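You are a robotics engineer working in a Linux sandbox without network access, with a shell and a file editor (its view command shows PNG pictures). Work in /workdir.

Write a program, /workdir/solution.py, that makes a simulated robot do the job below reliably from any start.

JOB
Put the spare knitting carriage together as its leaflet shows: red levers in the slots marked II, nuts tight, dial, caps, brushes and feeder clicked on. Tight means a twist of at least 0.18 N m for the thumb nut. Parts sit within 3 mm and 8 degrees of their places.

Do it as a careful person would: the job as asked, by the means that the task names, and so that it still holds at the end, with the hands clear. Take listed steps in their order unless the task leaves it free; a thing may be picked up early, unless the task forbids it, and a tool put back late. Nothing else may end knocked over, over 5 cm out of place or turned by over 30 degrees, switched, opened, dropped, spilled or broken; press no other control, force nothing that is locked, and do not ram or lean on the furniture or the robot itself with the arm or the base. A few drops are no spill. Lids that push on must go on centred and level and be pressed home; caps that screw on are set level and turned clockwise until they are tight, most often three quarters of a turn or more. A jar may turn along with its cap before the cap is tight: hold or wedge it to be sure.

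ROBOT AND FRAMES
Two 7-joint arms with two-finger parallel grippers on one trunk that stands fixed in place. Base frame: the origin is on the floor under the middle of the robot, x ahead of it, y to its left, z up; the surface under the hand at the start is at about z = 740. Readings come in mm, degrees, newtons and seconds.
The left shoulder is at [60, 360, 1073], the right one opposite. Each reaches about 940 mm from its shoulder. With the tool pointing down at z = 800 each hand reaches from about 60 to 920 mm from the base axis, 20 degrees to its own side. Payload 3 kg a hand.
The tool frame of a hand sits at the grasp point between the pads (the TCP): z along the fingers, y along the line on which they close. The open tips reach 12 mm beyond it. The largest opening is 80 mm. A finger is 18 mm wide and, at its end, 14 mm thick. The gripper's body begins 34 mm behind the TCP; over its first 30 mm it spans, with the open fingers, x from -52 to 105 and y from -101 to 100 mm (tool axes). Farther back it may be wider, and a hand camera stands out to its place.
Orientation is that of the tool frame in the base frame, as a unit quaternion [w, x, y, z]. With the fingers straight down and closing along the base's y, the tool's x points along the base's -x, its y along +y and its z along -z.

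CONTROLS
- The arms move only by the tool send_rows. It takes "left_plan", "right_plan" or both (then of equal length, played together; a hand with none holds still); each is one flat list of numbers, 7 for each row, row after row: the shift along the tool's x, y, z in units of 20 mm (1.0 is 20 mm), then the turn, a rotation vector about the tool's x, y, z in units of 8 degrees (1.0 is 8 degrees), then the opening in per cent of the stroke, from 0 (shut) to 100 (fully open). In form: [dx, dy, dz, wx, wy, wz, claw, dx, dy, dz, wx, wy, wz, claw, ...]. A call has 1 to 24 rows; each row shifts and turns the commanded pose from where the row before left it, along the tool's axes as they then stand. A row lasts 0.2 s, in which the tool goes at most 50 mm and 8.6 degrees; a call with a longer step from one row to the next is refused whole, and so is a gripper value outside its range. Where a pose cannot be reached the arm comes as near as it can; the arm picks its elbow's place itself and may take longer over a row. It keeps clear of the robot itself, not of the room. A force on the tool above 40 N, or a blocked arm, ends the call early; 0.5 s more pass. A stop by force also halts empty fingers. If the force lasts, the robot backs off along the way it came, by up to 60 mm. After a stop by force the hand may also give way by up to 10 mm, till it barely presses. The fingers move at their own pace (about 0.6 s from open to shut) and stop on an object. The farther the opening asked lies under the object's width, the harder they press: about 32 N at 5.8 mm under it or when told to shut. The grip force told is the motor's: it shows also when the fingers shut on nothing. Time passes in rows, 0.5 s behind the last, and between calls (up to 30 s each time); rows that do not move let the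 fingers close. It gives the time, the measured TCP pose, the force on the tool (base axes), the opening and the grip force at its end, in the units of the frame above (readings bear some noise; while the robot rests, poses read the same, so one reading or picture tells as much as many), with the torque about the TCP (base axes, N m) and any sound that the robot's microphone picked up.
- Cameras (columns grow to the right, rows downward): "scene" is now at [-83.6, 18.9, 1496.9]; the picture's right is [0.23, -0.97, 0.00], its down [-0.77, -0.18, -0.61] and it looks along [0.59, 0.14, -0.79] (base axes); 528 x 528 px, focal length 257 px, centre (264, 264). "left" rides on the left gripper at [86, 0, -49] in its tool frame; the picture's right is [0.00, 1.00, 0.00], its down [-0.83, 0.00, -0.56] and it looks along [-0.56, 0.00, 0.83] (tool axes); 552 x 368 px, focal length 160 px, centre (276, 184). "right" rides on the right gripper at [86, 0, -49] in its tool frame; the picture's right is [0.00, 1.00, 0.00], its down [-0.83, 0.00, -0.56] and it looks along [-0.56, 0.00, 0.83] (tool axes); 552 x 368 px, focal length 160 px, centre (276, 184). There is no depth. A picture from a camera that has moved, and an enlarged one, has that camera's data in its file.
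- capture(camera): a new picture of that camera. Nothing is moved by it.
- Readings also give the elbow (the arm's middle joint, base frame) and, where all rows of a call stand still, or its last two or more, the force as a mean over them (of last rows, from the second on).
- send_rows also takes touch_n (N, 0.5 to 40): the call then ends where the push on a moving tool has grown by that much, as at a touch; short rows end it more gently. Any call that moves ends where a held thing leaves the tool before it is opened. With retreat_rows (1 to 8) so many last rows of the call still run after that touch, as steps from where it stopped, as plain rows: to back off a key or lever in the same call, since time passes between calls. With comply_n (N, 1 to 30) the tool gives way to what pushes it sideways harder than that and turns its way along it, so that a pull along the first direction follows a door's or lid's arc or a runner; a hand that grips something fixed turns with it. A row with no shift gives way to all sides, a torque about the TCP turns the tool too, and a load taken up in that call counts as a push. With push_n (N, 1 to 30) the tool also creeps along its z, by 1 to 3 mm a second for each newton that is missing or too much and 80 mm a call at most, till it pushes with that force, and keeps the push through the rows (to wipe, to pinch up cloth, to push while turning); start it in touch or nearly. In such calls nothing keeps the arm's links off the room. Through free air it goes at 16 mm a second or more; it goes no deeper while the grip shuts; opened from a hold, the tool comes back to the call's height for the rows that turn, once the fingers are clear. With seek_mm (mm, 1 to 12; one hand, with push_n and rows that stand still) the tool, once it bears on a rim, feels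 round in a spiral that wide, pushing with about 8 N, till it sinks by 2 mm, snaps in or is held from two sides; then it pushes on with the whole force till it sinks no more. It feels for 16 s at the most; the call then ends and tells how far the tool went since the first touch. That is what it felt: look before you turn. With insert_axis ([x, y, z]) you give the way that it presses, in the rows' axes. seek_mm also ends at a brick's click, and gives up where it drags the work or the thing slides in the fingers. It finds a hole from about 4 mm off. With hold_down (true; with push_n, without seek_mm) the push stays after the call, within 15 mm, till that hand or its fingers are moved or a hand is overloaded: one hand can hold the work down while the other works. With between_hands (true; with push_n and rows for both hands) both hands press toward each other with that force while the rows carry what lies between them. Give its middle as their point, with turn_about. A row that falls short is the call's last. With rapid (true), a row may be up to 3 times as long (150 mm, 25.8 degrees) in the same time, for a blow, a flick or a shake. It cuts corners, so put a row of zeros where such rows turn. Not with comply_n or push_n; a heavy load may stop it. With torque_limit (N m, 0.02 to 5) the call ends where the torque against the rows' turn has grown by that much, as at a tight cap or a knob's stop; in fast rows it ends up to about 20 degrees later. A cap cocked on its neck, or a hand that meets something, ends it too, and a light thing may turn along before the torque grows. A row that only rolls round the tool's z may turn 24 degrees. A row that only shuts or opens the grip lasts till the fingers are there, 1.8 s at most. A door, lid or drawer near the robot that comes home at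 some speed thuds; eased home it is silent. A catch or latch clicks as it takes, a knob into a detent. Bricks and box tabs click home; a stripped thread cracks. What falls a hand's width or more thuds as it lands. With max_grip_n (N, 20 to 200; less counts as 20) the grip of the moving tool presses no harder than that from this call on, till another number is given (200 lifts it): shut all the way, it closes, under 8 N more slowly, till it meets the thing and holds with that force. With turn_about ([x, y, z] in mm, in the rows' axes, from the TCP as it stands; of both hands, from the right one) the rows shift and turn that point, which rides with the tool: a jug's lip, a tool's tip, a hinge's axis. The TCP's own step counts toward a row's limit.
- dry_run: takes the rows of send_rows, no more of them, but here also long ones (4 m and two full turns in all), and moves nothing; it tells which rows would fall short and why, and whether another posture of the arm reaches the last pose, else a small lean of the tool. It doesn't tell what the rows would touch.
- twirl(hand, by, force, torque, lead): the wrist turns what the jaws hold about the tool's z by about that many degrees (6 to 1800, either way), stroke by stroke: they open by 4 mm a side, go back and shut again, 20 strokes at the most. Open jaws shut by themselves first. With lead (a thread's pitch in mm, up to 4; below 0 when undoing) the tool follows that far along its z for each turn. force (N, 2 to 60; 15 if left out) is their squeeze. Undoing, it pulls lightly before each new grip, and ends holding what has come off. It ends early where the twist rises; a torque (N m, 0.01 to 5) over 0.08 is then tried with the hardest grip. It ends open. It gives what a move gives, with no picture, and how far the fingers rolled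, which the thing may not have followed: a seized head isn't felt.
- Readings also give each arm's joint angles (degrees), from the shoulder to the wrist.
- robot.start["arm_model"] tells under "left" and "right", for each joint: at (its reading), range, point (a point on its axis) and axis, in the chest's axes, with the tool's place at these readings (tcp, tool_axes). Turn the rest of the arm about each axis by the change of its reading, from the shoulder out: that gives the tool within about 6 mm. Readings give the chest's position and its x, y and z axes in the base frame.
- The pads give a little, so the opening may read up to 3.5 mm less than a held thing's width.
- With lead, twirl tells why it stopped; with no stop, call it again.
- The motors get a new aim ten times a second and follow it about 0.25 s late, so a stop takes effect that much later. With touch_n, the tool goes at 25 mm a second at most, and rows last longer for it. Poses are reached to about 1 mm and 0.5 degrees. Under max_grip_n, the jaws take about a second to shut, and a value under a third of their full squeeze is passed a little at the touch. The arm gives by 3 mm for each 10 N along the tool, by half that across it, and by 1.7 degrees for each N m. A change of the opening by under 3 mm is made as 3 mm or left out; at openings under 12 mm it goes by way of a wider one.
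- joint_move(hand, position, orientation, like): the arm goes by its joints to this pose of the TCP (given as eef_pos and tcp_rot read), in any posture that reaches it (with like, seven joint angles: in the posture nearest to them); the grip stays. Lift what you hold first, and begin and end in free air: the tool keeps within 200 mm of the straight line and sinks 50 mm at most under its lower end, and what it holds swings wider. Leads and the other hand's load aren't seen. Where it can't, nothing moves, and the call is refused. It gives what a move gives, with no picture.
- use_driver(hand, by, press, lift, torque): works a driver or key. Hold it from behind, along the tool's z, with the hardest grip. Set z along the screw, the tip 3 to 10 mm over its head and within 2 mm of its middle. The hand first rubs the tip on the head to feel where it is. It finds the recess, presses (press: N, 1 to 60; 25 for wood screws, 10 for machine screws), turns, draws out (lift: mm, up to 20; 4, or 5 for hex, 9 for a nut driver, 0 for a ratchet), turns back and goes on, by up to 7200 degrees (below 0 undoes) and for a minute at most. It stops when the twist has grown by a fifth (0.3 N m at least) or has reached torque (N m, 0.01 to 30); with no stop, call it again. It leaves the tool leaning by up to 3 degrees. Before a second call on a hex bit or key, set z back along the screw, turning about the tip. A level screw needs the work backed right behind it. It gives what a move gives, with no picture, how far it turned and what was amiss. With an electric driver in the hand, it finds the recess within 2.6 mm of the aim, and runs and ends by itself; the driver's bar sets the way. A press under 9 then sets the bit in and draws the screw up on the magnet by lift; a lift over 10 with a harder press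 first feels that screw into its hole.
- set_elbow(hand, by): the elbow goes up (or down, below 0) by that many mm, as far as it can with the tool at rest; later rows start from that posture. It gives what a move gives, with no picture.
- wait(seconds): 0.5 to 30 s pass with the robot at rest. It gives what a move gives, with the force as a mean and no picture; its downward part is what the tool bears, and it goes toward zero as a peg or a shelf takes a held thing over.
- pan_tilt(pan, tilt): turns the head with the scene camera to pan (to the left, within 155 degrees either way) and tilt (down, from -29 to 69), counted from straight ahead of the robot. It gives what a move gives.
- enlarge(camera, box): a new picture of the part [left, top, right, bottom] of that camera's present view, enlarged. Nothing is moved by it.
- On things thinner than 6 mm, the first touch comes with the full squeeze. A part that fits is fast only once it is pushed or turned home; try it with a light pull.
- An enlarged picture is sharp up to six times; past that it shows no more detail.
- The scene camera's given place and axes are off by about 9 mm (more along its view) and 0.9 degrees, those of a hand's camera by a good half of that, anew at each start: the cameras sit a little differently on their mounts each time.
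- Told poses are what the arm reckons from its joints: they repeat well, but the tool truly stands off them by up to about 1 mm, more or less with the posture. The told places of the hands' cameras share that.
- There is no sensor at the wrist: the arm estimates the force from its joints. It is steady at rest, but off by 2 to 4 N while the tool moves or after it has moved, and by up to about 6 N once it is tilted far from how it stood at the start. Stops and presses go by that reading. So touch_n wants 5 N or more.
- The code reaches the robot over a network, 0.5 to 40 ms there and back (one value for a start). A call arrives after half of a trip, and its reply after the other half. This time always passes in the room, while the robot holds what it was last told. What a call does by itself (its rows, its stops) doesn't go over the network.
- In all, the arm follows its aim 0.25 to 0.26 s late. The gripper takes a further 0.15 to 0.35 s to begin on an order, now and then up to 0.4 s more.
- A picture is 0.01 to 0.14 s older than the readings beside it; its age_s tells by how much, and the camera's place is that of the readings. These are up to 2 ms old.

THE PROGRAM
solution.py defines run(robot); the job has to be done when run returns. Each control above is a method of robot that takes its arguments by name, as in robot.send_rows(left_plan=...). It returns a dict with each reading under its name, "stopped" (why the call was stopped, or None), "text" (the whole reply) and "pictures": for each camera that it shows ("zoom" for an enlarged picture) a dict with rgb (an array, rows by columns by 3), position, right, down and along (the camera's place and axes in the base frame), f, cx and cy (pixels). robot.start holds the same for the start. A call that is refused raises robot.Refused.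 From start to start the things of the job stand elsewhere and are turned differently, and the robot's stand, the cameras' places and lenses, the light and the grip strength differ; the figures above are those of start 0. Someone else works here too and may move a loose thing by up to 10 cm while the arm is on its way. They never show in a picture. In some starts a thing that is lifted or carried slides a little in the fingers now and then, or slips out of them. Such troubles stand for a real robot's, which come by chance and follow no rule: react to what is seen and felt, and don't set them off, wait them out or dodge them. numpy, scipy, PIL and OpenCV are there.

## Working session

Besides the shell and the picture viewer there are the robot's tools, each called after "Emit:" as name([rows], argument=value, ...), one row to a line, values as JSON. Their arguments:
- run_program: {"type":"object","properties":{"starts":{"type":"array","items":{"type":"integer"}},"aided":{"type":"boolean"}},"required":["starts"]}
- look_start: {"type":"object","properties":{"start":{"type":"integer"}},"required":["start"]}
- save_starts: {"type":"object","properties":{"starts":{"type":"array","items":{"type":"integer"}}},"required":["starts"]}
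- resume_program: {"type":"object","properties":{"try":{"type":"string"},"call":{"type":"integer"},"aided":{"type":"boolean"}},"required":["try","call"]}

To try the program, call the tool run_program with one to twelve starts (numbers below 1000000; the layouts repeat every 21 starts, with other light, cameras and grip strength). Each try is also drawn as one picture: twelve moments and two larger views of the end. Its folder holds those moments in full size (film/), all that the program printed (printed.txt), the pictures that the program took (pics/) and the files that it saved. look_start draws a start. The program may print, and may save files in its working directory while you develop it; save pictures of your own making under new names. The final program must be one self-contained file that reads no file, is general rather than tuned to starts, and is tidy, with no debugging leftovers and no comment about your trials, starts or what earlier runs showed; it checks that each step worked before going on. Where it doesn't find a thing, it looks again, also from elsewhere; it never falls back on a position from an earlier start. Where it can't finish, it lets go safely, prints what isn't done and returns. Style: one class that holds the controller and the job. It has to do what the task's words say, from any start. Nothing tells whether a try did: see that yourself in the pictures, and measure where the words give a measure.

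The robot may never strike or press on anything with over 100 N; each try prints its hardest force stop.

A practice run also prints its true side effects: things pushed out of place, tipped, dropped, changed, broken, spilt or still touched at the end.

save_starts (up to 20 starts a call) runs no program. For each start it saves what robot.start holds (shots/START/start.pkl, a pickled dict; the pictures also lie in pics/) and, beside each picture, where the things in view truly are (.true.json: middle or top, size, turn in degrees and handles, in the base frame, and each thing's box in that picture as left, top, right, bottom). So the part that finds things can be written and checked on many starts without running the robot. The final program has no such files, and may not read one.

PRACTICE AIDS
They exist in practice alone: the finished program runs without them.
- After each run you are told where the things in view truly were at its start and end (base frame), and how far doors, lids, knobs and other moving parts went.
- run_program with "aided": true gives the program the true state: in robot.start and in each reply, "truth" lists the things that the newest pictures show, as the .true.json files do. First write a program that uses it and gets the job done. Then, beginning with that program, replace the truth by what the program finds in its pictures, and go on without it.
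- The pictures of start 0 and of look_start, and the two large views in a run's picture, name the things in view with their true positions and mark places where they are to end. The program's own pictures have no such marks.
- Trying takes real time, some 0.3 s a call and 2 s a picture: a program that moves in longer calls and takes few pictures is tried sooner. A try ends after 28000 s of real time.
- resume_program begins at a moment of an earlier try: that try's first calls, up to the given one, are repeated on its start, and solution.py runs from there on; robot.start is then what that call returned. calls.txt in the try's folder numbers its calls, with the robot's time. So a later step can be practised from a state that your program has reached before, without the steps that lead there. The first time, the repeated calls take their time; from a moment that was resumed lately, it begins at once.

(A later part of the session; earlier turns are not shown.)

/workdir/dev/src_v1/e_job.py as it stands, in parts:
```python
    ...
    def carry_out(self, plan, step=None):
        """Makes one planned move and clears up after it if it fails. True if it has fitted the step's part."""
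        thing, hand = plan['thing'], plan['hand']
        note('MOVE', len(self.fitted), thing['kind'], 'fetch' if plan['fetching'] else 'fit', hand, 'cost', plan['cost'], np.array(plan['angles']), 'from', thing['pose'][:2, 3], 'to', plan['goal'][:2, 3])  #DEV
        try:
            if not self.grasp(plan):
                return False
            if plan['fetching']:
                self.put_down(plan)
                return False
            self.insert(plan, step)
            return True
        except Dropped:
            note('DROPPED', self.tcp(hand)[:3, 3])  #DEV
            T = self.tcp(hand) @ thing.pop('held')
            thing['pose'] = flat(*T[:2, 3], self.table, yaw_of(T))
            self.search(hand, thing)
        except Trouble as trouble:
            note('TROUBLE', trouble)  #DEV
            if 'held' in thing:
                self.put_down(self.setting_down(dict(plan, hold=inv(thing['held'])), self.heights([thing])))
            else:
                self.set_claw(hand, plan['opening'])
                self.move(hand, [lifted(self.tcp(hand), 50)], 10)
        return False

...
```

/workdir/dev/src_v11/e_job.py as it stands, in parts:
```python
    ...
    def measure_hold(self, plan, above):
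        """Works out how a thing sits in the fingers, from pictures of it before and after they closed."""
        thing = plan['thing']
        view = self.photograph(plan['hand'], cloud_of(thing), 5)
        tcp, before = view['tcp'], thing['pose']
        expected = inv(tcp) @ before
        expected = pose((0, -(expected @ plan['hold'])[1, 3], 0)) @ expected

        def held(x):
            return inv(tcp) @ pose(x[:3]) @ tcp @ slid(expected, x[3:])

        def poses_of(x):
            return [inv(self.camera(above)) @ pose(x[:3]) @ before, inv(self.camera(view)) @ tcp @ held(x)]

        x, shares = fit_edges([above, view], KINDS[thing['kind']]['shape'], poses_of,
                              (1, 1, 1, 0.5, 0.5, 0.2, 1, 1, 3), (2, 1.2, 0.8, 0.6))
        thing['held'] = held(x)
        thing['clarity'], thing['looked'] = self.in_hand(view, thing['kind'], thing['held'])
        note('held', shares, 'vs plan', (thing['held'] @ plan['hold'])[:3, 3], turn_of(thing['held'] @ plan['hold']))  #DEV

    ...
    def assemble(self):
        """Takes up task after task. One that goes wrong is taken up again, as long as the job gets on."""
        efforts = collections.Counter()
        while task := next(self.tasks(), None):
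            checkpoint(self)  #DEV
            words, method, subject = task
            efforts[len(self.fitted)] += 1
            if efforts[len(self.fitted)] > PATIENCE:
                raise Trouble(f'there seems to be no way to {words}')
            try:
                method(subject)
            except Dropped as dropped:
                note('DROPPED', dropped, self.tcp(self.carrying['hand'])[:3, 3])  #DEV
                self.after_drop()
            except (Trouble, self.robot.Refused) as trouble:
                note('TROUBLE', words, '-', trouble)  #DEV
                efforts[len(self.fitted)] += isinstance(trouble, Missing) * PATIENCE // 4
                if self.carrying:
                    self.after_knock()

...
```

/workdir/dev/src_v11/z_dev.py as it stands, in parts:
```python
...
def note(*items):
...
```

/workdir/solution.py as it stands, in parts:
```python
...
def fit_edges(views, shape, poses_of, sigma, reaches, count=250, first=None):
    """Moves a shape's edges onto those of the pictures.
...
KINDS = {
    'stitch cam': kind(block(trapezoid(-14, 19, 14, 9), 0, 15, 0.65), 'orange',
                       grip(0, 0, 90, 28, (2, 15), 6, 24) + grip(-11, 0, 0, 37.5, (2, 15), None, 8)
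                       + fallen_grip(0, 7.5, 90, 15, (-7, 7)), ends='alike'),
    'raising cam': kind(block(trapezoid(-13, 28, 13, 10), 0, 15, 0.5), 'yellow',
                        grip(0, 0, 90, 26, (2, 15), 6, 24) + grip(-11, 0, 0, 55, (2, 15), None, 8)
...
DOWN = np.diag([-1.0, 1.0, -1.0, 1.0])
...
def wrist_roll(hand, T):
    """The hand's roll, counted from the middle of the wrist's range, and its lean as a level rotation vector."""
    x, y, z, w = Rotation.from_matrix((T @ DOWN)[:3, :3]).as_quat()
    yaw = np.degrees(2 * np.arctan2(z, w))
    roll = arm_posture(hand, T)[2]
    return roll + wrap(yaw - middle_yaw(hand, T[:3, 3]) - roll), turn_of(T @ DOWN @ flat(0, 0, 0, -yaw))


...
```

```bash
cd /workdir && python3 - <<'EOF'
import re,glob
p='src/e_job.py'; s=open(p).read()
s=s.replace("""            except Dropped as dropped:
                note('DROPPED', dropped, self.tcp""","""            except Dropped:
                note('DROPPED', self.tcp""")
s=s.replace("""        x, shares = fit_edges([above, view], KINDS[thing['kind']]['shape'], poses_of,
                              (1, 1, 1,""","""        x, _ = fit_edges([above, view], KINDS[thing['kind']]['shape'], poses_of,
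                         (1, 1, 1,""")
s=s.replace("note('held', shares, 'vs plan'","note('held vs plan'")
open(p,'w').write(s)
for p in glob.glob('src/*.py'):
    s=open(p).read()
    if "x, y, z, w = Rotation.from_matrix((T @ DOWN)[:3, :3]).as_quat()" in s:
        s=s.replace("x, y, z, w = Rotation.from_matrix((T @ DOWN)[:3, :3]).as_quat()","z, w = Rotation.from_matrix((T @ DOWN)[:3, :3]).as_quat()[2:]")
        open(p,'w').write(s); print(p)
EOF
python3 dev/build.py final && python3 dev/lint.py && awk 'length>120' solution.py; head -5 solution.py; cat dev/build.py; sed -n 1575,2110p solution.py | head -340
```

```text
src/c_things.py
2255 lines
unused top-level: ['_']
stored never loaded set() | loaded never defined set()
import collections
import contextlib
import functools
import itertools

import glob, sys, re
final = len(sys.argv) > 1 and sys.argv[1] == 'final'
src = ''.join(open(f).read() for f in sorted(glob.glob('/workdir/src/[a-y]_*.py')))
if final:
    src = ''.join(l for l in src.splitlines(True) if not l.rstrip().endswith('#DEV'))
    src = re.sub(r'\n\n\n(?=[ ])', '\n\n', src)
else:
    src += open('/workdir/src/z_dev.py').read()
    for extra in sys.argv[2:]:
        if extra.endswith('.pkl'): src += f"\nRESUME = ({int(re.findall(r'state(\d+)', extra)[0])}, '{open(extra, 'rb').read().hex()}')\n"
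        else: src += '\n\n' + open(extra).read()
compile(src, 'solution.py', 'exec')
open('/workdir/solution.py', 'w').write(src)
print(len(src.splitlines()), 'lines')
    # ------------------------------------------------------------ planning

    def best_turn(self, hand, T, way, opening, grids):
        """The cost of the best way to have this hold on a part at T, and T turned to suit it."""
        turned = [T @ flat(0, 0, 0, yaw) for yaw in range(0, 360, way['spin'])]
        return min(((self.fits(hand, T @ way['hold'], opening, grids), T) for T in turned), key=lambda pair: pair[0])

    def closes_freely(self, T, way, grids):
        """Whether the fingers of a hand at T have nothing between them but the part that they are to hold."""
        return all(self.headroom(grids[0], T, hand_cloud(opening)) > -1
                   for opening in range(round(way['width']) + 3, round(way['opening']), 14))

    def seated(self, thing):
        """Whether a thing sits in guides of the carriage, in which it can neither slide nor turn."""
        return any(step['kind'] == thing['kind'] and misplacement(step['kind'], thing['pose'], self.place_of(step)) < 1
                   for step in self.steps if self.over_base(thing))

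    def pick_ups(self, thing, grids, fetching):
        """Yields the ways to pick a thing up, cheapest first."""
        ways, waiting = holds(thing['kind'], fetching) * (tilt_of(thing['pose']) < 70), []
        if self.seated(thing):
            ways = [way for way in ways if np.allclose(way['drift'], np.eye(4))]
        if fetching and tilt_of(thing['pose']) > 25:
            ways = sorted(ways + turning_holds(thing['kind'], upward(thing)), key=cost_of)
        for way, hand in itertools.product(ways, HANDS):
            while waiting and waiting[0]['cost'] < way['cost']:
                yield waiting.pop(0)
            cost, T = self.best_turn(hand, thing['pose'], way, way['opening'], grids)
            if cost < np.inf and passes(thing['kind'], T, way) and self.closes_freely(T @ way['hold'], way, grids):
                waiting.append(dict(way, thing=thing, hand=hand, start=T, fetching=fetching, cost=way['cost'] + cost))
                waiting.sort(key=cost_of)
        yield from waiting

    def plan_fitting(self, thing, goal, grids):
        """The best way to take a thing straight to its place, if there is one."""
        best = None
        for way in self.pick_ups(thing, grids, False):
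            if way['cost'] > cost_of(best):
                break
            cost, T = self.best_turn(way['hand'], goal, way, way['width'] + RELEASE, grids)
            cost += way['cost'] + 2 * (way['hand'] == 'right')
            if cost < cost_of(best):
                best = dict(way, goal=T, cost=cost)
        return best

    def free_spots(self, thing, grid):
        """Places near the robot with room for a thing, best first. The rest of the sinker plate is left alone."""
        room = cv2.distanceTransform(np.uint8(grid <= self.table + 1), cv2.DIST_L2, 3)
        size, spots = KINDS[thing['kind']]['size'], []
        for spot in itertools.product(range(320, 720, 25), range(-330, 760, 25)):
            x, y = spot - self.base[:2, 3]
            free = min(room[tuple((spot - MAP_CORNER).astype(int))], OTHER_KIT - y,
                       max(-240 - x, x + 90, 70 - y), spot[0] - 270, spot[1] + 400) - size / 2
            way = np.linalg.norm(spot - middle_of(thing)[:2])
            if free > 8 and way > 40:
                spots.append((way + 0.7 * np.hypot(x, y) - 3 * min(free, 60), spot))
        return [np.array(spot) for _, spot in sorted(spots)]

    def lies_handy(self, thing, goal, grids):
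        """Whether a thing can be fitted with ease or, if it has fallen over, be turned nearer upright."""
        if not turnings_due(thing['kind'], thing['pose']):
            return cost_of(self.plan_fitting(thing, goal, grids)) < 25
        way = can_be_turned(thing['kind'], upward(thing)) and next(self.pick_ups(thing, grids, True), None)
        return bool(way) and good_turn(thing['kind'], thing['pose'], way['rest'])

    def settings_down(self, way, grids, goal=None):
        """Yields the way with free spots to end at; if the thing has a goal, only those where it lies handy."""
        thing, yaw = way['thing'], yaw_of(way['start'] @ inv(way['release']))
        release, rest = (grounded(thing['kind'], way[key]) for key in ('release', 'rest'))
        righted = tilt_of(way['start']) > 25 > tilt_of(rest)
        for spot in self.free_spots(thing, grids[1])[:30 if goal is None or tilt_of(rest) < 25 else 8]:
            for turn in (0, 35, -35, 80, -80, 130, -130, 180):
                ground = flat(*spot, self.table, yaw + turn)
                cost = self.fits(way['hand'], ground @ release @ way['hold'], way['opening'], grids, 0.5)
                if cost < 3 + 4 * (tilt_of(way['start']) > 25) and (goal is None or righted or self.lies_handy(
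                        dict(thing, pose=ground @ rest @ way['drift']), goal, grids)):
                    yield dict(way, goal=ground @ release, fetching=True)
                    break

    def plan_move(self, thing, goal, grids):
        """The best way to fit a thing, or else to bring it to a handier place. Without a goal, only the latter."""
        direct = None if goal is None else self.plan_fitting(thing, goal, grids)
        if cost_of(direct) < 24:
            return direct
        ways = list(itertools.islice(self.pick_ups(thing, grids, True), 8))
        aims = [(way, goal) for way in ways[:4]] + [(way, None) for way in ways if not direct]
        fetches = (dict(fetch, cost=fetch['cost'] + (16 if aim is goal else 46))
                   for way, aim in aims for fetch in self.settings_down(way, grids, aim))
        plan = min(direct, next(fetches, None), key=cost_of)
        middle, hand = middle_of(thing), nearer_hand(middle_of(thing))
        if cost_of(plan) < 75 or np.linalg.norm((middle - shoulder(hand))[:2]) < 840:
            return plan
        return min(plan, self.plan_draw(thing, grids, bearing(hand, middle) + 180, (0, 35, -35), 80), key=cost_of)

    def blocked(self, cloud, shift, grids):
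        """Whether something stands in the way of these points as they slide."""
        now, *later = (np.mean(self.height_at(grids[0], cloud + share * shift) > cloud[:, 2] + 2)
                       for share in (0, 0.15, 0.4, 0.7, 1))
        return max(later) > now + 0.02

    def way_out(self, thing, grids):
        """The direction from a thing to the nearest open place, as a yaw."""
        x, y = next(iter(self.free_spots(thing, grids[1])), (0, 0)) - middle_of(thing)[:2]
        return np.degrees(np.arctan2(y, x))

    def plan_draw(self, thing, grids, heading, asides, effort):
        """The best way to draw a thing along at about this heading, with a fingertip of the open hand on its top."""
        cloud, own, best = cloud_of(thing), self.heights([thing]), None
        spots = grid_within(80, 4) + middle_of(thing)
        spots[:, 2] = self.height_at(cv2.erode(own[0], np.ones((7, 7))), spots)
        spots = spots[spots[:, 2] > cloud[:, 2].min() + 1]
        spots = spots[np.argsort(np.linalg.norm(spots - middle_of(thing), axis=1))[:30]]
        strokes = []
        for length, aside in itertools.product((DRAW, DRAW / 2), asides):
            stroke = apply(flat(0, 0, 0, heading + aside), (length, 0, -1))
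            strokes.append((effort - length / 4 + abs(aside) / 5 + 45 * self.blocked(cloud, stroke, grids), stroke))
        hand = nearer_hand(middle_of(thing))
        for spot, yaw, pitch, side in itertools.product(spots, range(0, 360, 20), (25, 47, 55), (50, -50)):
            start = hand_pose(spot, bearing(hand, spot) + yaw, pitch) @ pose((9, side, -12))
            if self.fits(hand, start, 80, grids) == np.inf or self.fits(hand, lifted(start, 2), 80, own) == np.inf:
                continue
            for cost, stroke in strokes:
                plan = dict(thing=thing, hand=hand, opening=80, start=start, stroke=stroke,
                            cost=cost + np.linalg.norm(spot - (*middle_of(thing)[:2], cloud[:, 2].min())) / 2)
                if plan['cost'] < cost_of(best):
                    plan['cost'] += max(self.fits(hand, T, 80, grids) for T in hand_poses(plan))
                    best = min(best, plan, key=cost_of)
        return best

    def plan_push(self, thing, grids, heading):
        """The best way to push a thing with the shut fingers: so that it tips nearer upright, or at this heading."""
        name, cloud, up, best = thing['kind'], cloud_of(thing), thing['pose'][:3, 2], None
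        before, due = self.surroundings(), turnings_due(name, thing['pose'])
        turns = np.append(np.arange(0, 360, 15) + np.degrees(np.arctan2(-up[1], -up[0])),
                          np.arange(0, 360, 90) + yaw_of(self.base))
        for turn, depth, length in itertools.product(turns, (6, 12), (PUSH, DRAW)):
            height = max(np.ptp(cloud[:, 2]) - depth, 2)
            frame = flat(0, 0, cloud[:, 2].min() + height, turn)
            way, points = frame[:3, 0], apply(inv(frame), cloud)
            met, behind = points[points[:, 2] > -1], points[:, 0].min() - 4
            rest = pushed(name, inv(frame) @ thing['pose'], height)
            blocked, outward = self.blocked(cloud, length * way, grids), np.cos(np.radians(turn - heading))
            stroke = (met[:, 0].min() + length - behind) * way
            if good_turn(name, thing['pose'], rest) and not blocked and length == PUSH:
                effort = 50 + 30 * turnings_due(name, rest) + 4 * way @ up - 2 * outward
                stroke[2] = depth + 2       # the side that is pushed has to rise
            else:
                effort = 110 + 30 * due + 45 * blocked - 12 * outward - length / 4
            for hand, yaw, pitch, aside in itertools.product(HANDS, (0, 90, 180, 270), (0, -18, 18), (0, 6, -6)):
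                tip = (behind - (15 if yaw % 180 else 9), met[:, 1].mean() + aside, 0)
                plan = dict(thing=thing, hand=hand, opening=0, stroke=stroke,
                            start=frame @ hand_pose(tip, yaw, pitch) @ pose((0, 0, -12)),
                            cost=effort + 30 * self.over_base(thing) + depth / 3 + abs(pitch) / 3 + abs(aside))
                if plan['cost'] < cost_of(best):
                    plan['cost'] += self.fits(hand, plan['start'], 0, before) + max(
                        self.fits(hand, T, 0, grids) for T in hand_poses(plan)[1:])
                    best = min(best, plan, key=cost_of)
        return best

    def plan_slide(self, thing):
        """The best way to push or draw a thing that the fingers cannot take."""
        if self.seated(thing):
            return None
        grids, due = self.surroundings(thing), turnings_due(thing['kind'], thing['pose'])
        heading, effort = self.way_out(thing, grids), 115 + 30 * due + 30 * self.over_base(thing)
        push = self.plan_push(thing, grids, heading)
        if cost_of(push) < effort:
            return push
        return min(push, self.plan_draw(thing, grids, heading, range(-150, 181, 30), effort), key=cost_of)

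    def removable(self, thing):
        """The fitted parts near a thing that could be lifted out again."""
        return [other for other in without(self.uncovered(), thing)
                if distance(other['pose'], thing['pose']) < 60 + KINDS[other['kind']]['size'] / 2
                and next(self.pick_ups(other, self.surroundings(other), True), None)]

    def hinders(self, other, plan):
        grids = self.heights([other])
        return any(self.fits(plan['hand'], T, plan['opening'], grids) == np.inf
                   or 'hold' in plan and not self.closes_freely(T, plan, grids)
                   for T in hand_poses(plan) if distance(other['pose'], T) < 260)

    def plan_with_neighbours(self, thing, goal, depth=2):
        """The next move toward getting a thing to its goal: its own, or that of a part which is in the way.

        A fitted part is only taken out again if there is no other way to get the fingers on the thing.
        """
        plan = self.plan_move(thing, goal, self.surroundings(thing))
        if cost_of(plan) <= 30:
            return plan
        movable = without(self.loose, thing) + ([] if plan else self.removable(thing))
        fixed = functools.reduce(without, movable + [thing], self.fitted)
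        alone = self.plan_move(thing, goal, self.heights(fixed)) if depth else None
        if plan and tilt_of(thing['pose']) > 60:
            plan = min(plan, self.plan_slide(thing), key=cost_of)
        if cost_of(alone) + 15 < cost_of(plan):
            for other in (other for other in movable if self.hinders(other, alone)):
                return self.plan_with_neighbours(other, None, depth - 1) or plan or self.plan_slide(thing)
        return plan or self.plan_slide(thing)

    def place_of(self, step):
        """Where a step's part belongs, in the robot's frame."""
        carrier = next((thing['pose'] for thing in self.fitted if thing['kind'] == step['on']), None)
        if carrier is None:
            carrier = next((self.place_of(other) for other in self.steps if other['kind'] == step['on']), self.base)
        return carrier @ step['place']

    def mark_the_rear(self):
        """Notes which parts are in the way or would be hard to get at once the carriage has grown."""
        built = [dict(kind=step['kind'], pose=self.place_of(step)) for step in self.steps]
        for thing in self.loose:
            if distance(thing['pose'], self.base) < 260:
                turn = max(k for k, step in enumerate(self.steps) if step['kind'] == thing['kind'])
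                now, later = (cost_of(next(self.pick_ups(thing, self.heights(things), True), None))
                              for things in ([], built[:turn]))
                thing['in the way'] = later > now + 12

    # ------------------------------------------------------------ picking up

    def sight(self, view, thing):
        """Looks for a thing near where it was, and notes its pose if it is there."""
        part, T, middle = KINDS[thing['kind']], thing['pose'], middle_of(thing)
        level = tilt_of(T) < 0.5 and thing['kind'] != 'sinker plate'
        turns = range(-42, 43, 6) if part['size'] < 100 else range(-8, 9, 2)
        if part['spin'] == ROUND and tilt_of(T) < 10:
            turns = (0,)
        for score, T in search_shape(view, self.camera(view), part['shape'], part['colour'],
                                     grid_within(14, 1.5) + middle, 1.5,
                                     [flat(0, 0, 0, yaw) @ pose(-middle) @ T for yaw in turns]):
            lean = 0.1 if level else 3.0
            T, share = self.refine([view], part['shape'], T, (3, 3, 0.4 + lean * (part['size'] > 100), lean, lean, 6),
                                   (2.5, 1.5, 1, 0.6))
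            if share > 0.45 and score > 0.35:
                thing['pose'] = T
                return True
        return False

    def grasp(self, plan):
        """Closes the fingers on a thing and notes how it sits in them. False if the move has to be planned anew."""
        thing, hand, opening = plan['thing'], plan['hand'], plan['opening']
        thing['pose'] = plan['start']
        self.use(hand)
        self.claw[hand] = opening
        with self.trying(hand, thing['pose'] @ plan['hold']):
            self.travel(hand, lifted(thing['pose'] @ plan['hold'], 55))
            above = self.photograph(hand, cloud_of(thing), 16, without(self.loose + self.fitted, thing))
            doubted = thing.pop('unsighted', False)
            if not self.sight(above, thing) and not doubted:
                thing['astray'] = thing['unsighted'] = True
                return False
            at, grids = thing['pose'] @ plan['hold'], self.surroundings(thing)
            at = lifted(at, np.clip(0.8 - self.headroom(grids[0], at, hand_cloud(round(opening))), 0, 2))
            if self.fits(hand, at, opening, grids, 0.3) == np.inf or not self.closes_freely(at, plan, grids):
                return False
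            self.move(hand, [lifted(at, 36)], 15)
            stopped = (self.move(hand, [lifted(at, 28), lifted(at, 3)], 5, touch_n=9)
                       or self.move(hand, [at], 2, touch_n=9))
            if not stopped:
                self.set_claw(hand, 0)
            excess, allowed = self.width(hand) - plan['width'], 8 if plan['fetching'] else 3
            if stopped or not -min(4.5, plan['width'] / 2) < excess < (2.5 if self.over_base(thing) else allowed):
                self.set_claw(hand, opening)
                self.rise(hand, 50)
                thing['astray'] = True
                raise Trouble(f"the fingers did not close well on the {thing['kind']}")
        thing['held'] = inv(self.tcp(hand)) @ thing['pose'] @ plan['drift']
        plan.update(start=plan['start'] @ plan['drift'], goal=plan['goal'] @ plan['drift'])
        self.carrying = plan
        if not plan['fetching']:
            self.measure_hold(plan, above)
        return True

    def measure_hold(self, plan, above):
        """Works out how a thing sits in the fingers, from pictures of it before and after they closed."""
        thing = plan['thing']
        view = self.photograph(plan['hand'], cloud_of(thing), 5)
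        tcp, before = view['tcp'], thing['pose']
        expected = inv(tcp) @ before
        expected = pose((0, -(expected @ plan['hold'])[1, 3], 0)) @ expected

        def held(x):
            return inv(tcp) @ pose(x[:3]) @ tcp @ slid(expected, x[3:])

        def poses_of(x):
            return [inv(self.camera(above)) @ pose(x[:3]) @ before, inv(self.camera(view)) @ tcp @ held(x)]

        x, _ = fit_edges([above, view], KINDS[thing['kind']]['shape'], poses_of,
                         (1, 1, 1, 0.5, 0.5, 0.2, 1, 1, 3), (2, 1.2, 0.8, 0.6))
        thing['held'] = held(x)
        thing['clarity'], thing['looked'] = self.in_hand(view, thing['kind'], thing['held'])

    def in_hand(self, view, name, held):
        """How well one picture shows a held part near this pose in the tool's frame, and the pose that suits best."""
        eye = inv(self.camera(view)) @ view['tcp']
        x, shares = fit_edges([view], KINDS[name]['shape'], lambda x: [eye @ slid(held, x)],
                              (0.7, 0.3, 1, 1, 2.5, 1.5), (1.2, 0.8, 0.6, 0.5))
        return shares[0] + self.score([view], name, view['tcp'] @ slid(held, x), step=1)[0], slid(held, x)

    def check_hold(self, hand, thing):
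        """Looks whether the thing has slid in the fingers, and notes how it sits in them now."""
        name, before = thing['kind'], thing['looked']
        thing['pose'] = self.tcp(hand) @ thing['held']
        view = self.photograph(hand, cloud_of(thing), 12)
        turns = np.arange(-15, 16, 3) * min(1, 90 / KINDS[name]['size'])
        poses, starts = [view['tcp'] @ slid(before, (0, 0, 0, 0, turn, 0)) for turn in turns], [before]
        for xs, zs in ((np.arange(-4, 5), np.arange(-5, 8)), (np.arange(-8, 9), np.arange(8, 21))):
            shifts = lattice(xs, [0], zs) @ view['tcp'][:3, :3].T
            starts += [inv(view['tcp']) @ T for _, T in self.best_of([view], name, poses, shifts, 1)[:3]]
        options = [self.in_hand(view, name, T) for T in starts]

        def oddness(T):
            x, _, z = apply(T @ inv(before), (0, 0, 5)) - (0, 0, 5)
            return 0.015 * angle_between(T, before) + 0.04 * abs(x) + 0.01 * abs(z) + 0.08 * (T is not options[0][1])

        clarity, now = max(options, key=lambda option: option[0] - oddness(option[1]))
        slide = np.linalg.norm(apply(now, KINDS[name]['cloud']) - apply(before, KINDS[name]['cloud']), axis=1).max()
        if clarity < thing['clarity'] - 0.5:
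            raise Trouble(f'it is not clear how the {name} sits in the fingers')
        if slide > 1.2:
            thing['looked'], thing['held'] = now, now @ inv(before) @ thing['held']

    # ------------------------------------------------------------ putting down and fitting

    def let_go(self, opening):
        """Opens the fingers round the held thing and takes them away from it."""
        (thing, hand), self.carrying = (self.carrying['thing'], self.carrying['hand']), None
        thing['pose'] = self.tcp(hand) @ thing['held']
        rows = self.rows(hand, [lifted(self.aim[hand], max(0, (self.tcp(hand) - self.aim[hand])[2, 3]))], 5)
        self.claw[hand] = min(80, max(opening, self.width(hand) + 6))
        self.send(hand, rows + self.still(hand, 4))
        if tilt_of(DOWN @ self.aim[hand]) > 25:
            self.move(hand, [self.aim[hand] @ pose((0, 0, -22))], 5)
        self.rise(hand, 55)

    def put_down(self, plan):
        """Sets the held thing down: at the plan's spot, or at another, or back where it was, or else where it is."""
        thing, hand = plan['thing'], plan['hand']
        others = self.settings_down(dict(plan, hold=inv(thing['held'])), self.surroundings(thing))
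        goals = itertools.chain([plan['goal']] * plan['fetching'], (way['goal'] for way in itertools.islice(others, 2)))
        sag = KINDS[thing['kind']]['sag']
```

```bash
cd /workdir && head -3 src/a_geom.py && python3 - <<'EOF'
p='src/a_geom.py'; s=open(p).read()
if not s.startswith('"""'):
    s='''"""Puts the spare knitting carriage together as its leaflet shows.

The parts are found by matching their shapes to the hand cameras' pictures. Each is then taken, measured in the
fingers and laid, clicked or screwed on in the leaflet's order; one that goes astray is searched for and fetched.
"""
'''+s
    open(p,'w').write(s)
EOF
python3 dev/build.py final && python3 dev/lint.py && awk 'length>120' solution.py; cp solution.py dev/final_1.py; rm -rf dev/src_v11; cp -r src dev/src_v11
```

```text
import collections
import contextlib
import functools
2260 lines
unused top-level: ['_']
stored never loaded set() | loaded never defined set()
```

Emit:
run_program(starts=[20,127,130,133,137,141])

```text
start 20: the program ran to its end; ended at 1024 s after 620 calls; force stops 0; side effects: none; picture: runs/041_start20/film.png
truly, at the start (base frame, mm): raising cam middle [438.0, 213.0, 747.0], turned 81.0 degrees; stitch cam middle [563.0, -104.0, 747.0], turned 50.0 degrees; stitch cam middle [510.0, -10.0, 747.0], turned -75.0 degrees; loose hold lever middle [801.0, -80.0, 756.0], turned -1.0 degrees; loose slip lever middle [780.0, -24.0, 756.0], turned 3.0 degrees; loose hold lever middle [686.0, -161.0, 756.0], turned 20.0 degrees; loose slip lever middle [696.0, 78.0, 756.0], turned -110.0 degrees; carriage cover middle [680.0, 523.0, 759.0], turned -93.0 degrees; dial ring middle [383.0, -41.0, 744.0], turned -6.0 degrees; loose carriage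 handle middle [842.0, 598.0, 766.0], turned -119.0 degrees; counter tripper middle [718.0, 25.0, 749.0], turned 81.0 degrees; sinker plate middle [425.0, 364.0, 747.0], turned -109.0 degrees; numbered dial middle [539.0, -199.0, 748.0], turned -54.0 degrees; handle cap middle [618.0, 51.0, 748.0], turned -133.0 degrees; handle cap middle [437.0, 127.0, 748.0], turned -155.0 degrees; thumb nut middle [682.0, -248.0, 750.0], turned 151.0 degrees
truly, at the end (base frame, mm): raising cam middle [692.0, 250.0, 769.0], turned -90.0 degrees; stitch cam middle [632.0, 215.0, 769.0], turned -90.0 degrees; stitch cam middle [632.0, 287.0, 769.0], turned -90.0 degrees; loose slip lever middle [698.0, 162.0, 778.0], turned -90.0 degrees; loose hold lever middle [630.0, 339.0, 778.0], turned 90.0 degrees; loose slip lever middle [698.0, 339.0, 778.0], turned 90.0 degrees; carriage cover middle [662.0, 251.0, 781.0], turned -90.0 degrees; dial ring middle [638.0, 250.0, 790.0], turned 68.0 degrees; loose carriage handle middle [674.0, 251.0, 812.0], turned -90.0 degrees; counter tripper middle [714.0, 250.0, 795.0], turned -90.0 degrees; sinker plate middle [555.0, 251.0, 769.0], turned -90.0 degrees; numbered dial middle [639.0, 250.0, 803.0], turned 17.0 degrees; handle cap middle [675.0, 182.0, 802.0], turned -113.0 degrees; handle cap middle [675.0, 318.0, 802.0], turned -140.0 degrees; thumb nut middle [568.0, 208.0, 774.0], turned -169.0 degrees; brush wheel middle [544.0, 170.0, 774.0], turned -118.0 degrees
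The carriage is put together.

start 127: the program ran to its end; ended at 1202 s after 709 calls; force stops 0; side effects: none; picture: runs/041_start127/film.png
truly, at the start (base frame, mm): raising cam middle [546.0, 39.0, 747.0], turned 146.0 degrees; stitch cam middle [442.0, -243.0, 747.0], turned 166.0 degrees; stitch cam middle [455.0, -165.0, 747.0], turned 26.0 degrees; loose hold lever middle [410.0, 60.0, 756.0], turned -37.0 degrees; loose slip lever middle [539.0, -85.0, 756.0], turned -91.0 degrees; loose hold lever middle [479.0, 44.0, 756.0], turned -87.0 degrees; loose slip lever middle [879.0, -38.0, 756.0], turned 170.0 degrees; carriage cover middle [679.0, 599.0, 759.0], turned 93.0 degrees; dial ring middle [385.0, 145.0, 744.0], turned -16.0 degrees; loose carriage handle middle [864.0, 553.0, 766.0], turned -164.0 degrees; counter tripper middle [725.0, 7.0, 749.0], turned 9.0 degrees; sinker plate middle [410.0, 385.0, 747.0], turned -102.0 degrees; numbered dial middle [296.0, -115.0, 748.0], turned -57.0 degrees; handle cap middle [634.0, -11.0, 748.0], turned 102.0 degrees; handle cap middle [538.0, -151.0, 748.0], turned -28.0 degrees; thumb nut middle [766.0, -143.0, 750.0], turned -36.0 degrees
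truly, at the end (base frame, mm): raising cam middle [693.0, 249.0, 769.0], turned -90.0 degrees; stitch cam middle [633.0, 213.0, 769.0], turned -90.0 degrees; loose hold lever middle [629.0, 337.0, 778.0], turned 90.0 degrees; loose slip lever middle [698.0, 337.0, 778.0], turned 90.0 degrees; loose hold lever middle [630.0, 161.0, 778.0], turned -90.0 degrees; loose slip lever middle [699.0, 161.0, 778.0], turned -90.0 degrees; carriage cover middle [663.0, 249.0, 781.0], turned -90.0 degrees; loose carriage handle middle [674.0, 249.0, 812.0], turned 90.0 degrees; counter tripper middle [716.0, 249.0, 795.0], turned -90.0 degrees; sinker plate middle [555.0, 249.0, 769.0], turned -90.0 degrees; numbered dial middle [639.0, 249.0, 803.0], turned 36.0 degrees; handle cap middle [675.0, 317.0, 802.0], turned 121.0 degrees; handle cap middle [675.0, 181.0, 802.0], turned -9.0 degrees; thumb nut middle [568.0, 292.0, 774.0], turned -37.0 degrees; brush wheel middle [544.0, 330.0, 774.0], turned 37.0 degrees; thumb nut middle [568.0, 206.0, 774.0], turned -93.0 degrees
The carriage is put together.

start 130: the program ran to its end; ended at 1258 s after 767 calls; force stops 0; side effects: none; picture: runs/041_start130/film.png
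truly, at the start (base frame, mm): raising cam middle [419.0, 127.0, 747.0], turned -114.0 degrees; stitch cam middle [748.0, -204.0, 747.0], turned 124.0 degrees; stitch cam middle [497.0, -132.0, 747.0], turned 25.0 degrees; loose hold lever middle [758.0, 120.0, 756.0], turned 118.0 degrees; loose slip lever middle [687.0, -182.0, 756.0], turned -99.0 degrees; loose hold lever middle [857.0, -243.0, 756.0], turned 35.0 degrees; loose slip lever middle [811.0, -313.0, 756.0], turned -110.0 degrees; carriage cover middle [687.0, 481.0, 759.0], turned -107.0 degrees; dial ring middle [483.0, -20.0, 744.0], turned -144.0 degrees; loose carriage handle middle [877.0, 498.0, 766.0], turned -107.0 degrees; counter tripper middle [608.0, -63.0, 749.0], turned -165.0 degrees; sinker plate middle [368.0, 350.0, 749.0], turned 90.0 degrees; numbered dial middle [887.0, -117.0, 748.0], turned -11.0 degrees; handle cap middle [583.0, -12.0, 748.0], turned 37.0 degrees; handle cap middle [486.0, 62.0, 748.0], turned -45.0 degrees; thumb nut middle [755.0, 195.0, 750.0], turned 139.0 degrees
truly, at the end (base frame, mm): raising cam middle [693.0, 149.0, 769.0], turned -90.0 degrees; stitch cam middle [633.0, 113.0, 769.0], turned -90.0 degrees; stitch cam middle [632.0, 185.0, 769.0], turned -90.0 degrees; loose hold lever middle [630.0, 62.0, 778.0], turned -90.0 degrees; loose slip lever middle [699.0, 62.0, 778.0], turned -90.0 degrees; loose hold lever middle [629.0, 237.0, 778.0], turned 90.0 degrees; loose slip lever middle [698.0, 237.0, 778.0], turned 91.0 degrees; carriage cover middle [662.0, 149.0, 781.0], turned -90.0 degrees; dial ring middle [639.0, 149.0, 790.0], turned -70.0 degrees; loose carriage handle middle [674.0, 149.0, 812.0], turned -90.0 degrees;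 counter tripper middle [715.0, 150.0, 795.0], turned -90.0 degrees; sinker plate middle [555.0, 149.0, 769.0], turned -90.0 degrees; numbered dial middle [639.0, 149.0, 803.0], turned -65.0 degrees; handle cap middle [675.0, 81.0, 802.0], turned 50.0 degrees; handle cap middle [674.0, 217.0, 802.0], turned -45.0 degrees; thumb nut middle [568.0, 106.0, 774.0], turned -163.0 degrees
The carriage is put together.

start 133: the program ran to its end; ended at 1209 s after 720 calls; force stops 0; side effects: none; picture: runs/041_start133/film.png
truly, at the start (base frame, mm): raising cam middle [482.0, 220.0, 747.0], turned 146.0 degrees; stitch cam middle [402.0, -131.0, 747.0], turned -81.0 degrees; stitch cam middle [881.0, -92.0, 747.0], turned -125.0 degrees; loose hold lever middle [378.0, 56.0, 756.0], turned 25.0 degrees; loose slip lever middle [891.0, -192.0, 756.0], turned -131.0 degrees; loose hold lever middle [499.0, 5.0, 756.0], turned 25.0 degrees; loose slip lever middle [733.0, -65.0, 756.0], turned 74.0 degrees; carriage cover middle [615.0, 491.0, 759.0], turned -95.0 degrees; dial ring middle [602.0, -243.0, 744.0], turned -27.0 degrees; loose carriage handle middle [863.0, 521.0, 766.0], turned 82.0 degrees; counter tripper middle [741.0, -272.0, 749.0], turned 177.0 degrees; sinker plate middle [394.0, 459.0, 758.0], turned 76.0 degrees; numbered dial middle [699.0, -350.0, 748.0], turned -39.0 degrees; handle cap middle [384.0, -226.0, 748.0], turned 129.0 degrees; handle cap middle [448.0, 113.0, 748.0], turned 124.0 degrees; thumb nut middle [400.0, -41.0, 750.0], turned -18.0 degrees
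truly, at the end (base frame, mm): raising cam middle [692.0, 150.0, 769.0], turned -90.0 degrees; stitch cam middle [633.0, 114.0, 769.0], turned -90.0 degrees; loose hold lever middle [629.0, 62.0, 778.0], turned -90.0 degrees; loose slip lever middle [698.0, 62.0, 778.0], turned -90.0 degrees; loose hold lever middle [629.0, 237.0, 778.0], turned 90.0 degrees; loose slip lever middle [698.0, 238.0, 778.0], turned 90.0 degrees; carriage cover middle [662.0, 149.0, 781.0], turned -90.0 degrees; dial ring middle [638.0, 149.0, 790.0], turned -72.0 degrees; loose carriage handle middle [674.0, 149.0, 812.0], turned 90.0 degrees; counter tripper middle [714.0, 150.0, 795.0], turned -90.0 degrees; sinker plate middle [555.0, 149.0, 769.0], turned -90.0 degrees; numbered dial middle [639.0, 150.0, 803.0], turned -66.0 degrees; handle cap middle [675.0, 82.0, 802.0], turned 123.0 degrees; thumb nut middle [568.0, 193.0, 774.0], turned 7.0 degrees; brush wheel middle [544.0, 68.0, 774.0], turned -37.0 degrees; thumb nut middle [568.0, 107.0, 774.0], turned -107.0 degrees
The carriage is put together.

start 137: the program ran to its end; ended at 1255 s after 736 calls; force stops 0; side effects: none; picture: runs/041_start137/film.png
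truly, at the start (base frame, mm): raising cam middle [648.0, -23.0, 747.0], turned 123.0 degrees; stitch cam middle [604.0, -302.0, 747.0], turned -161.0 degrees; stitch cam middle [453.0, -110.0, 747.0], turned 176.0 degrees; loose hold lever middle [593.0, -247.0, 756.0], turned -18.0 degrees; loose slip lever middle [508.0, 25.0, 756.0], turned -93.0 degrees; loose hold lever middle [728.0, -64.0, 756.0], turned -158.0 degrees; loose slip lever middle [688.0, -174.0, 756.0], turned -49.0 degrees; carriage cover middle [665.0, 463.0, 759.0], turned -86.0 degrees; dial ring middle [458.0, 135.0, 744.0], turned -130.0 degrees; loose carriage handle middle [819.0, 439.0, 766.0], turned 83.0 degrees; counter tripper middle [804.0, -266.0, 749.0], turned 13.0 degrees; sinker plate middle [459.0, 383.0, 747.0], turned -59.0 degrees; numbered dial middle [729.0, -241.0, 748.0], turned 49.0 degrees; handle cap middle [645.0, -85.0, 748.0], turned -77.0 degrees; handle cap middle [545.0, 83.0, 748.0], turned -130.0 degrees; thumb nut middle [386.0, -36.0, 750.0], turned 135.0 degrees
truly, at the end (base frame, mm): raising cam middle [743.0, 149.0, 769.0], turned -90.0 degrees; stitch cam middle [682.0, 113.0, 769.0], turned -89.0 degrees; stitch cam middle [682.0, 186.0, 769.0], turned -90.0 degrees; loose hold lever middle [680.0, 61.0, 778.0], turned -90.0 degrees; loose slip lever middle [749.0, 237.0, 778.0], turned 91.0 degrees; loose hold lever middle [679.0, 237.0, 778.0], turned 91.0 degrees; loose slip lever middle [749.0, 61.0, 778.0], turned -90.0 degrees; carriage cover middle [712.0, 149.0, 781.0], turned -90.0 degrees; dial ring middle [688.0, 149.0, 790.0], turned -69.0 degrees; loose carriage handle middle [724.0, 149.0, 812.0], turned 90.0 degrees; counter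 tripper middle [765.0, 149.0, 795.0], turned -90.0 degrees; sinker plate middle [605.0, 150.0, 769.0], turned -90.0 degrees; numbered dial middle [688.0, 149.0, 803.0], turned 19.0 degrees; handle cap middle [724.0, 217.0, 802.0], turned -75.0 degrees; handle cap middle [724.0, 81.0, 802.0], turned -165.0 degrees; thumb nut middle [617.0, 106.0, 774.0], turned 111.0 degrees
The carriage is put together.

start 141: the program ran to its end; ended at 1225 s after 732 calls; force stops 0; side effects: none; picture: runs/041_start141/film.png
truly, at the start (base frame, mm): raising cam middle [459.0, -44.0, 747.0], turned 43.0 degrees; stitch cam middle [480.0, 122.0, 747.0], turned -77.0 degrees; stitch cam middle [398.0, -173.0, 747.0], turned 34.0 degrees; loose hold lever middle [653.0, -265.0, 756.0], turned -86.0 degrees; loose slip lever middle [734.0, -168.0, 756.0], turned 157.0 degrees; loose hold lever middle [854.0, -315.0, 756.0], turned -70.0 degrees; loose slip lever middle [445.0, 44.0, 756.0], turned 19.0 degrees; carriage cover middle [688.0, 453.0, 759.0], turned -90.0 degrees; dial ring middle [543.0, -171.0, 744.0], turned -101.0 degrees; loose carriage handle middle [808.0, 526.0, 766.0], turned -76.0 degrees; counter tripper middle [763.0, -240.0, 749.0], turned 1.0 degrees; sinker plate middle [471.0, 336.0, 747.0], turned -72.0 degrees; numbered dial middle [919.0, -194.0, 748.0], turned 5.0 degrees; handle cap middle [804.0, -111.0, 748.0], turned 7.0 degrees; handle cap middle [653.0, -25.0, 748.0], turned 119.0 degrees; thumb nut middle [586.0, -27.0, 750.0], turned 78.0 degrees
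truly, at the end (base frame, mm): raising cam middle [693.0, 149.0, 769.0], turned -90.0 degrees; stitch cam middle [633.0, 185.0, 769.0], turned -90.0 degrees; stitch cam middle [634.0, 113.0, 769.0], turned -90.0 degrees; loose hold lever middle [629.0, 237.0, 778.0], turned 90.0 degrees; loose slip lever middle [699.0, 61.0, 778.0], turned -90.0 degrees; loose hold lever middle [630.0, 61.0, 778.0], turned -90.0 degrees; loose slip lever middle [699.0, 237.0, 778.0], turned 90.0 degrees; carriage cover middle [663.0, 149.0, 781.0], turned -90.0 degrees; dial ring middle [639.0, 149.0, 790.0], turned -27.0 degrees; loose carriage handle middle [675.0, 149.0, 812.0], turned -90.0 degrees; counter tripper middle [715.0, 149.0, 795.0], turned -90.0 degrees; sinker plate middle [556.0, 148.0, 769.0], turned -90.0 degrees; numbered dial middle [639.0, 149.0, 803.0], turned -81.0 degrees; handle cap middle [675.0, 81.0, 802.0], turned 70.0 degrees; handle cap middle [675.0, 217.0, 802.0], turned 133.0 degrees; thumb nut middle [568.0, 106.0, 774.0], turned 78.0 degrees
The carriage is put together.
```

View /workdir/runs/041_start20/film.png

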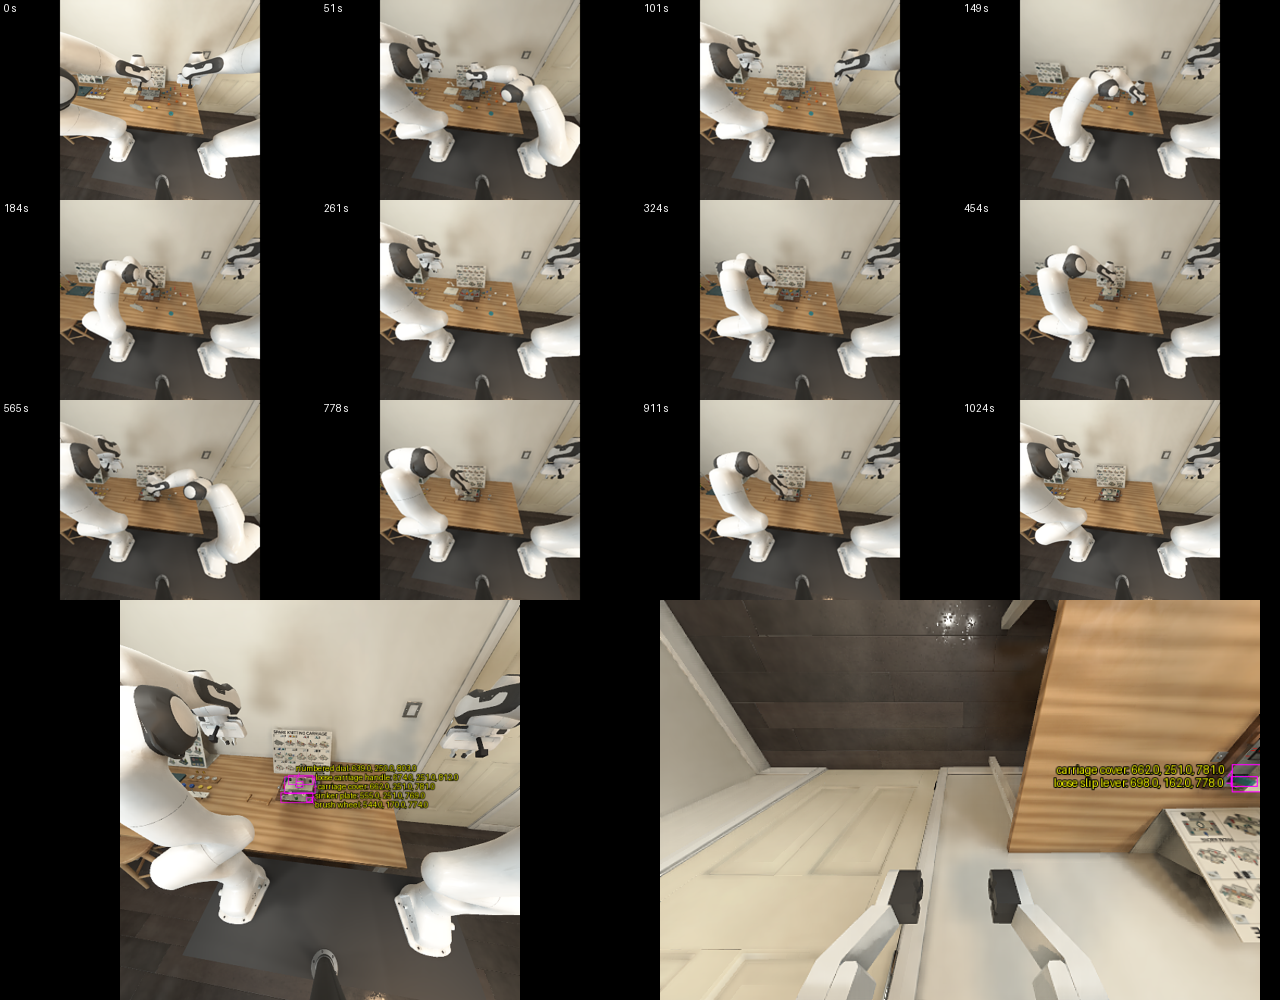

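```bash
cd /workdir
ls runs/041_start20 runs/041_start20/film | head -40; tail -5 runs/041_start20/calls.txt | cut -c1-300; grep -c . runs/041_start*/calls.txt; grep -ci "left the tool\|thud" runs/041_start*/calls.txt; sed -n 2010,2116p solution.py
```

```text
runs/041_start20:
calls.txt
film
film.png
pics
printed.txt
solution.py

runs/041_start20/film:
00_0s.png
01_51s.png
02_101s.png
03_149s.png
04_184s.png
05_261s.png
06_324s.png
07_454s.png
08_565s.png
09_778s.png
10_911s.png
11_1024s.png
616 1019.0 s send_rows
617 1020.3 s send_rows
618 1020.3 s enlarge
619 1020.5 s dry_run
620 1024.0 s send_rows
runs/041_start127/calls.txt:709
runs/041_start130/calls.txt:767
runs/041_start133/calls.txt:720
runs/041_start137/calls.txt:736
runs/041_start141/calls.txt:732
runs/041_start20/calls.txt:620
runs/041_start127/calls.txt:0
runs/041_start130/calls.txt:0
runs/041_start133/calls.txt:0
runs/041_start137/calls.txt:0
runs/041_start141/calls.txt:0
runs/041_start20/calls.txt:0
        self.loose = without(self.loose, thing)
        self.fitted.append(thing)

    # ------------------------------------------------------------ the nuts

    def reach_for_nut(self, nut):
        """Takes open fingers down round a nut. Gives the hand and the angle through which it is free to turn."""
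        axis = np.array([*nut['pose'][:2, 3], self.base[2, 3] + NUT_TIPS + 12])
        grids, options = self.surroundings(nut), []
        for hand in HANDS:
            yaws = middle_yaw(hand, axis) + np.arange(-150, 151, 5)
            for free, run in itertools.groupby(
                    yaws, lambda yaw: self.fits(hand, hand_pose(axis, yaw), NUT_CLEAR, grids, 0.3) < np.inf):
                run = list(run)
                if free:
                    options.append((hand, min(np.ptp(run) - 16, 138), np.mean(run)))
        hand, span, yaw = max(options, key=lambda option: option[1] + 40 * (option[0] == 'left'), default=(None, 0, 0))
        if span < 40:
            raise Trouble('there is no room to turn a nut')
        start = hand_pose(axis, yaw + span / 2)
        self.use(hand)
        self.claw[hand] = NUT_CLEAR
        self.travel(hand, lifted(start, 40))
        if self.move(hand, [lifted(start, 24), start], 3, touch_n=9):
            self.rise(hand, 45)
            self.measure_nut(hand, nut)
            raise Trouble('the fingers met a nut')
        return hand, span

    def turn_nut(self, hand, span, turns, opening):
        """Turns a nut stroke by stroke with the fingers at this opening; clockwise, if the turns are positive."""
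        start, count = self.aim[hand], int(np.ceil(abs(turns) * 360 / span))
        angle = abs(turns) * 360 / count
        forth, back = (opening, NUT_CLEAR) if turns > 0 else (NUT_CLEAR, opening)
        for _ in range(count):
            if self.send(hand, rolls(angle, forth) + rolls(-angle, back) + rolls(0, NUT_CLEAR) * (turns < 0)):
                self.set_claw(hand, NUT_CLEAR)
                self.move(hand, [start])

    def measure_nut(self, hand, nut):
        """Looks at a nut from above it, and gives how far it stands over its seat."""
        seat = lifted(self.place_of(nut['step']), -THREAD)
        seat[:3, :3] = nut['pose'][:3, :3]
        view = self.photograph(hand, cloud_of(nut), 10, without(self.fitted, nut))
        found = [self.refine([view], KINDS['nut']['shape'], lifted(seat, z), (0.7, 0.7, 1.5, 0.05, 0.05, 0.05),
                             (1.5, 1, 0.7)) for z in (0, THREAD / 2, THREAD)]
        nut['pose'] = max(found, key=lambda option: option[1])[0]
        return nut['pose'][2, 3] - seat[2, 3]

    def run_down(self, nut):
        """Turns a nut down to just over its seat. If it is caught on the sinker plate's flange, it is eased back."""
        hand, span = self.reach_for_nut(nut)
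        self.turn_nut(hand, span, THREAD - 0.7, NUT_LIGHT)
        self.rise(hand, 55)
        nut['down'] = self.measure_nut(hand, nut) < THREAD / 2
        if not nut['down']:
            nut['caught'] = True
            raise Trouble('a nut did not run down')

    def free_nut(self, nut):
        """Eases a nut off the sinker plate's flange, and pushes the plate back."""
        hand, span = self.reach_for_nut(nut)
        self.turn_nut(hand, span, -0.7, 0)
        self.rise(hand, 55)
        nut['caught'] = False
        plate = next(thing for thing in self.fitted if thing['kind'] == 'sinker plate')
        for plan in itertools.islice(self.pick_ups(plate, self.surroundings(plate), False), 1):
            hand, at = plan['hand'], plan['start'] @ plan['hold']
            self.use(hand)
            self.claw[hand] = plan['opening']
            self.travel(hand, lifted(at, 40))
            if not self.move(hand, [lifted(at, 24), lifted(at, 1)], 3, touch_n=9):
                self.set_claw(hand, 0)
                self.push_sinker_back(hand)
                self.set_claw(hand, plan['opening'])
            self.rise(hand, 55)

    def twist_reached(self, hand, span):
        """Makes one slow stroke with the full grip, and gives the twist that the nut has taken."""
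        def readings(count, opening):
            for _ in range(count):
                self.send(hand, rolls(span / 24, opening)[1:])
                yield self.now[hand + '_wrist_torque'][2]

        start, idle = self.aim[hand], list(readings(5, NUT_CLEAR))
        self.set_claw(hand, 0)
        twists = list(readings(19, 0))
        self.set_claw(hand, NUT_CLEAR)
        self.move(hand, [start])
        return np.mean(sorted(twists)[-3:]) - np.mean(idle)

    def tighten(self, nut):
        """Turns a nut on till two strokes in a row show that it is tight, and looks that it is down on its seat."""
        hand, span = self.reach_for_nut(nut)
        tight = False
        for turns in (0.7, 0.5, 1, 1.5):
            self.turn_nut(hand, span, turns, NUT_LIGHT)
            tight = all(self.twist_reached(hand, span) > TIGHT for _ in range(2))
            if tight:
                break
        self.rise(hand, 55)
        nut['down'] = self.measure_nut(hand, nut) < THREAD / 2
        nut['tight'], nut['caught'] = tight and nut['down'], not nut['down']
        if not nut['tight']:
            raise Trouble('a nut did not get tight')

    # ------------------------------------------------------------ the job
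```

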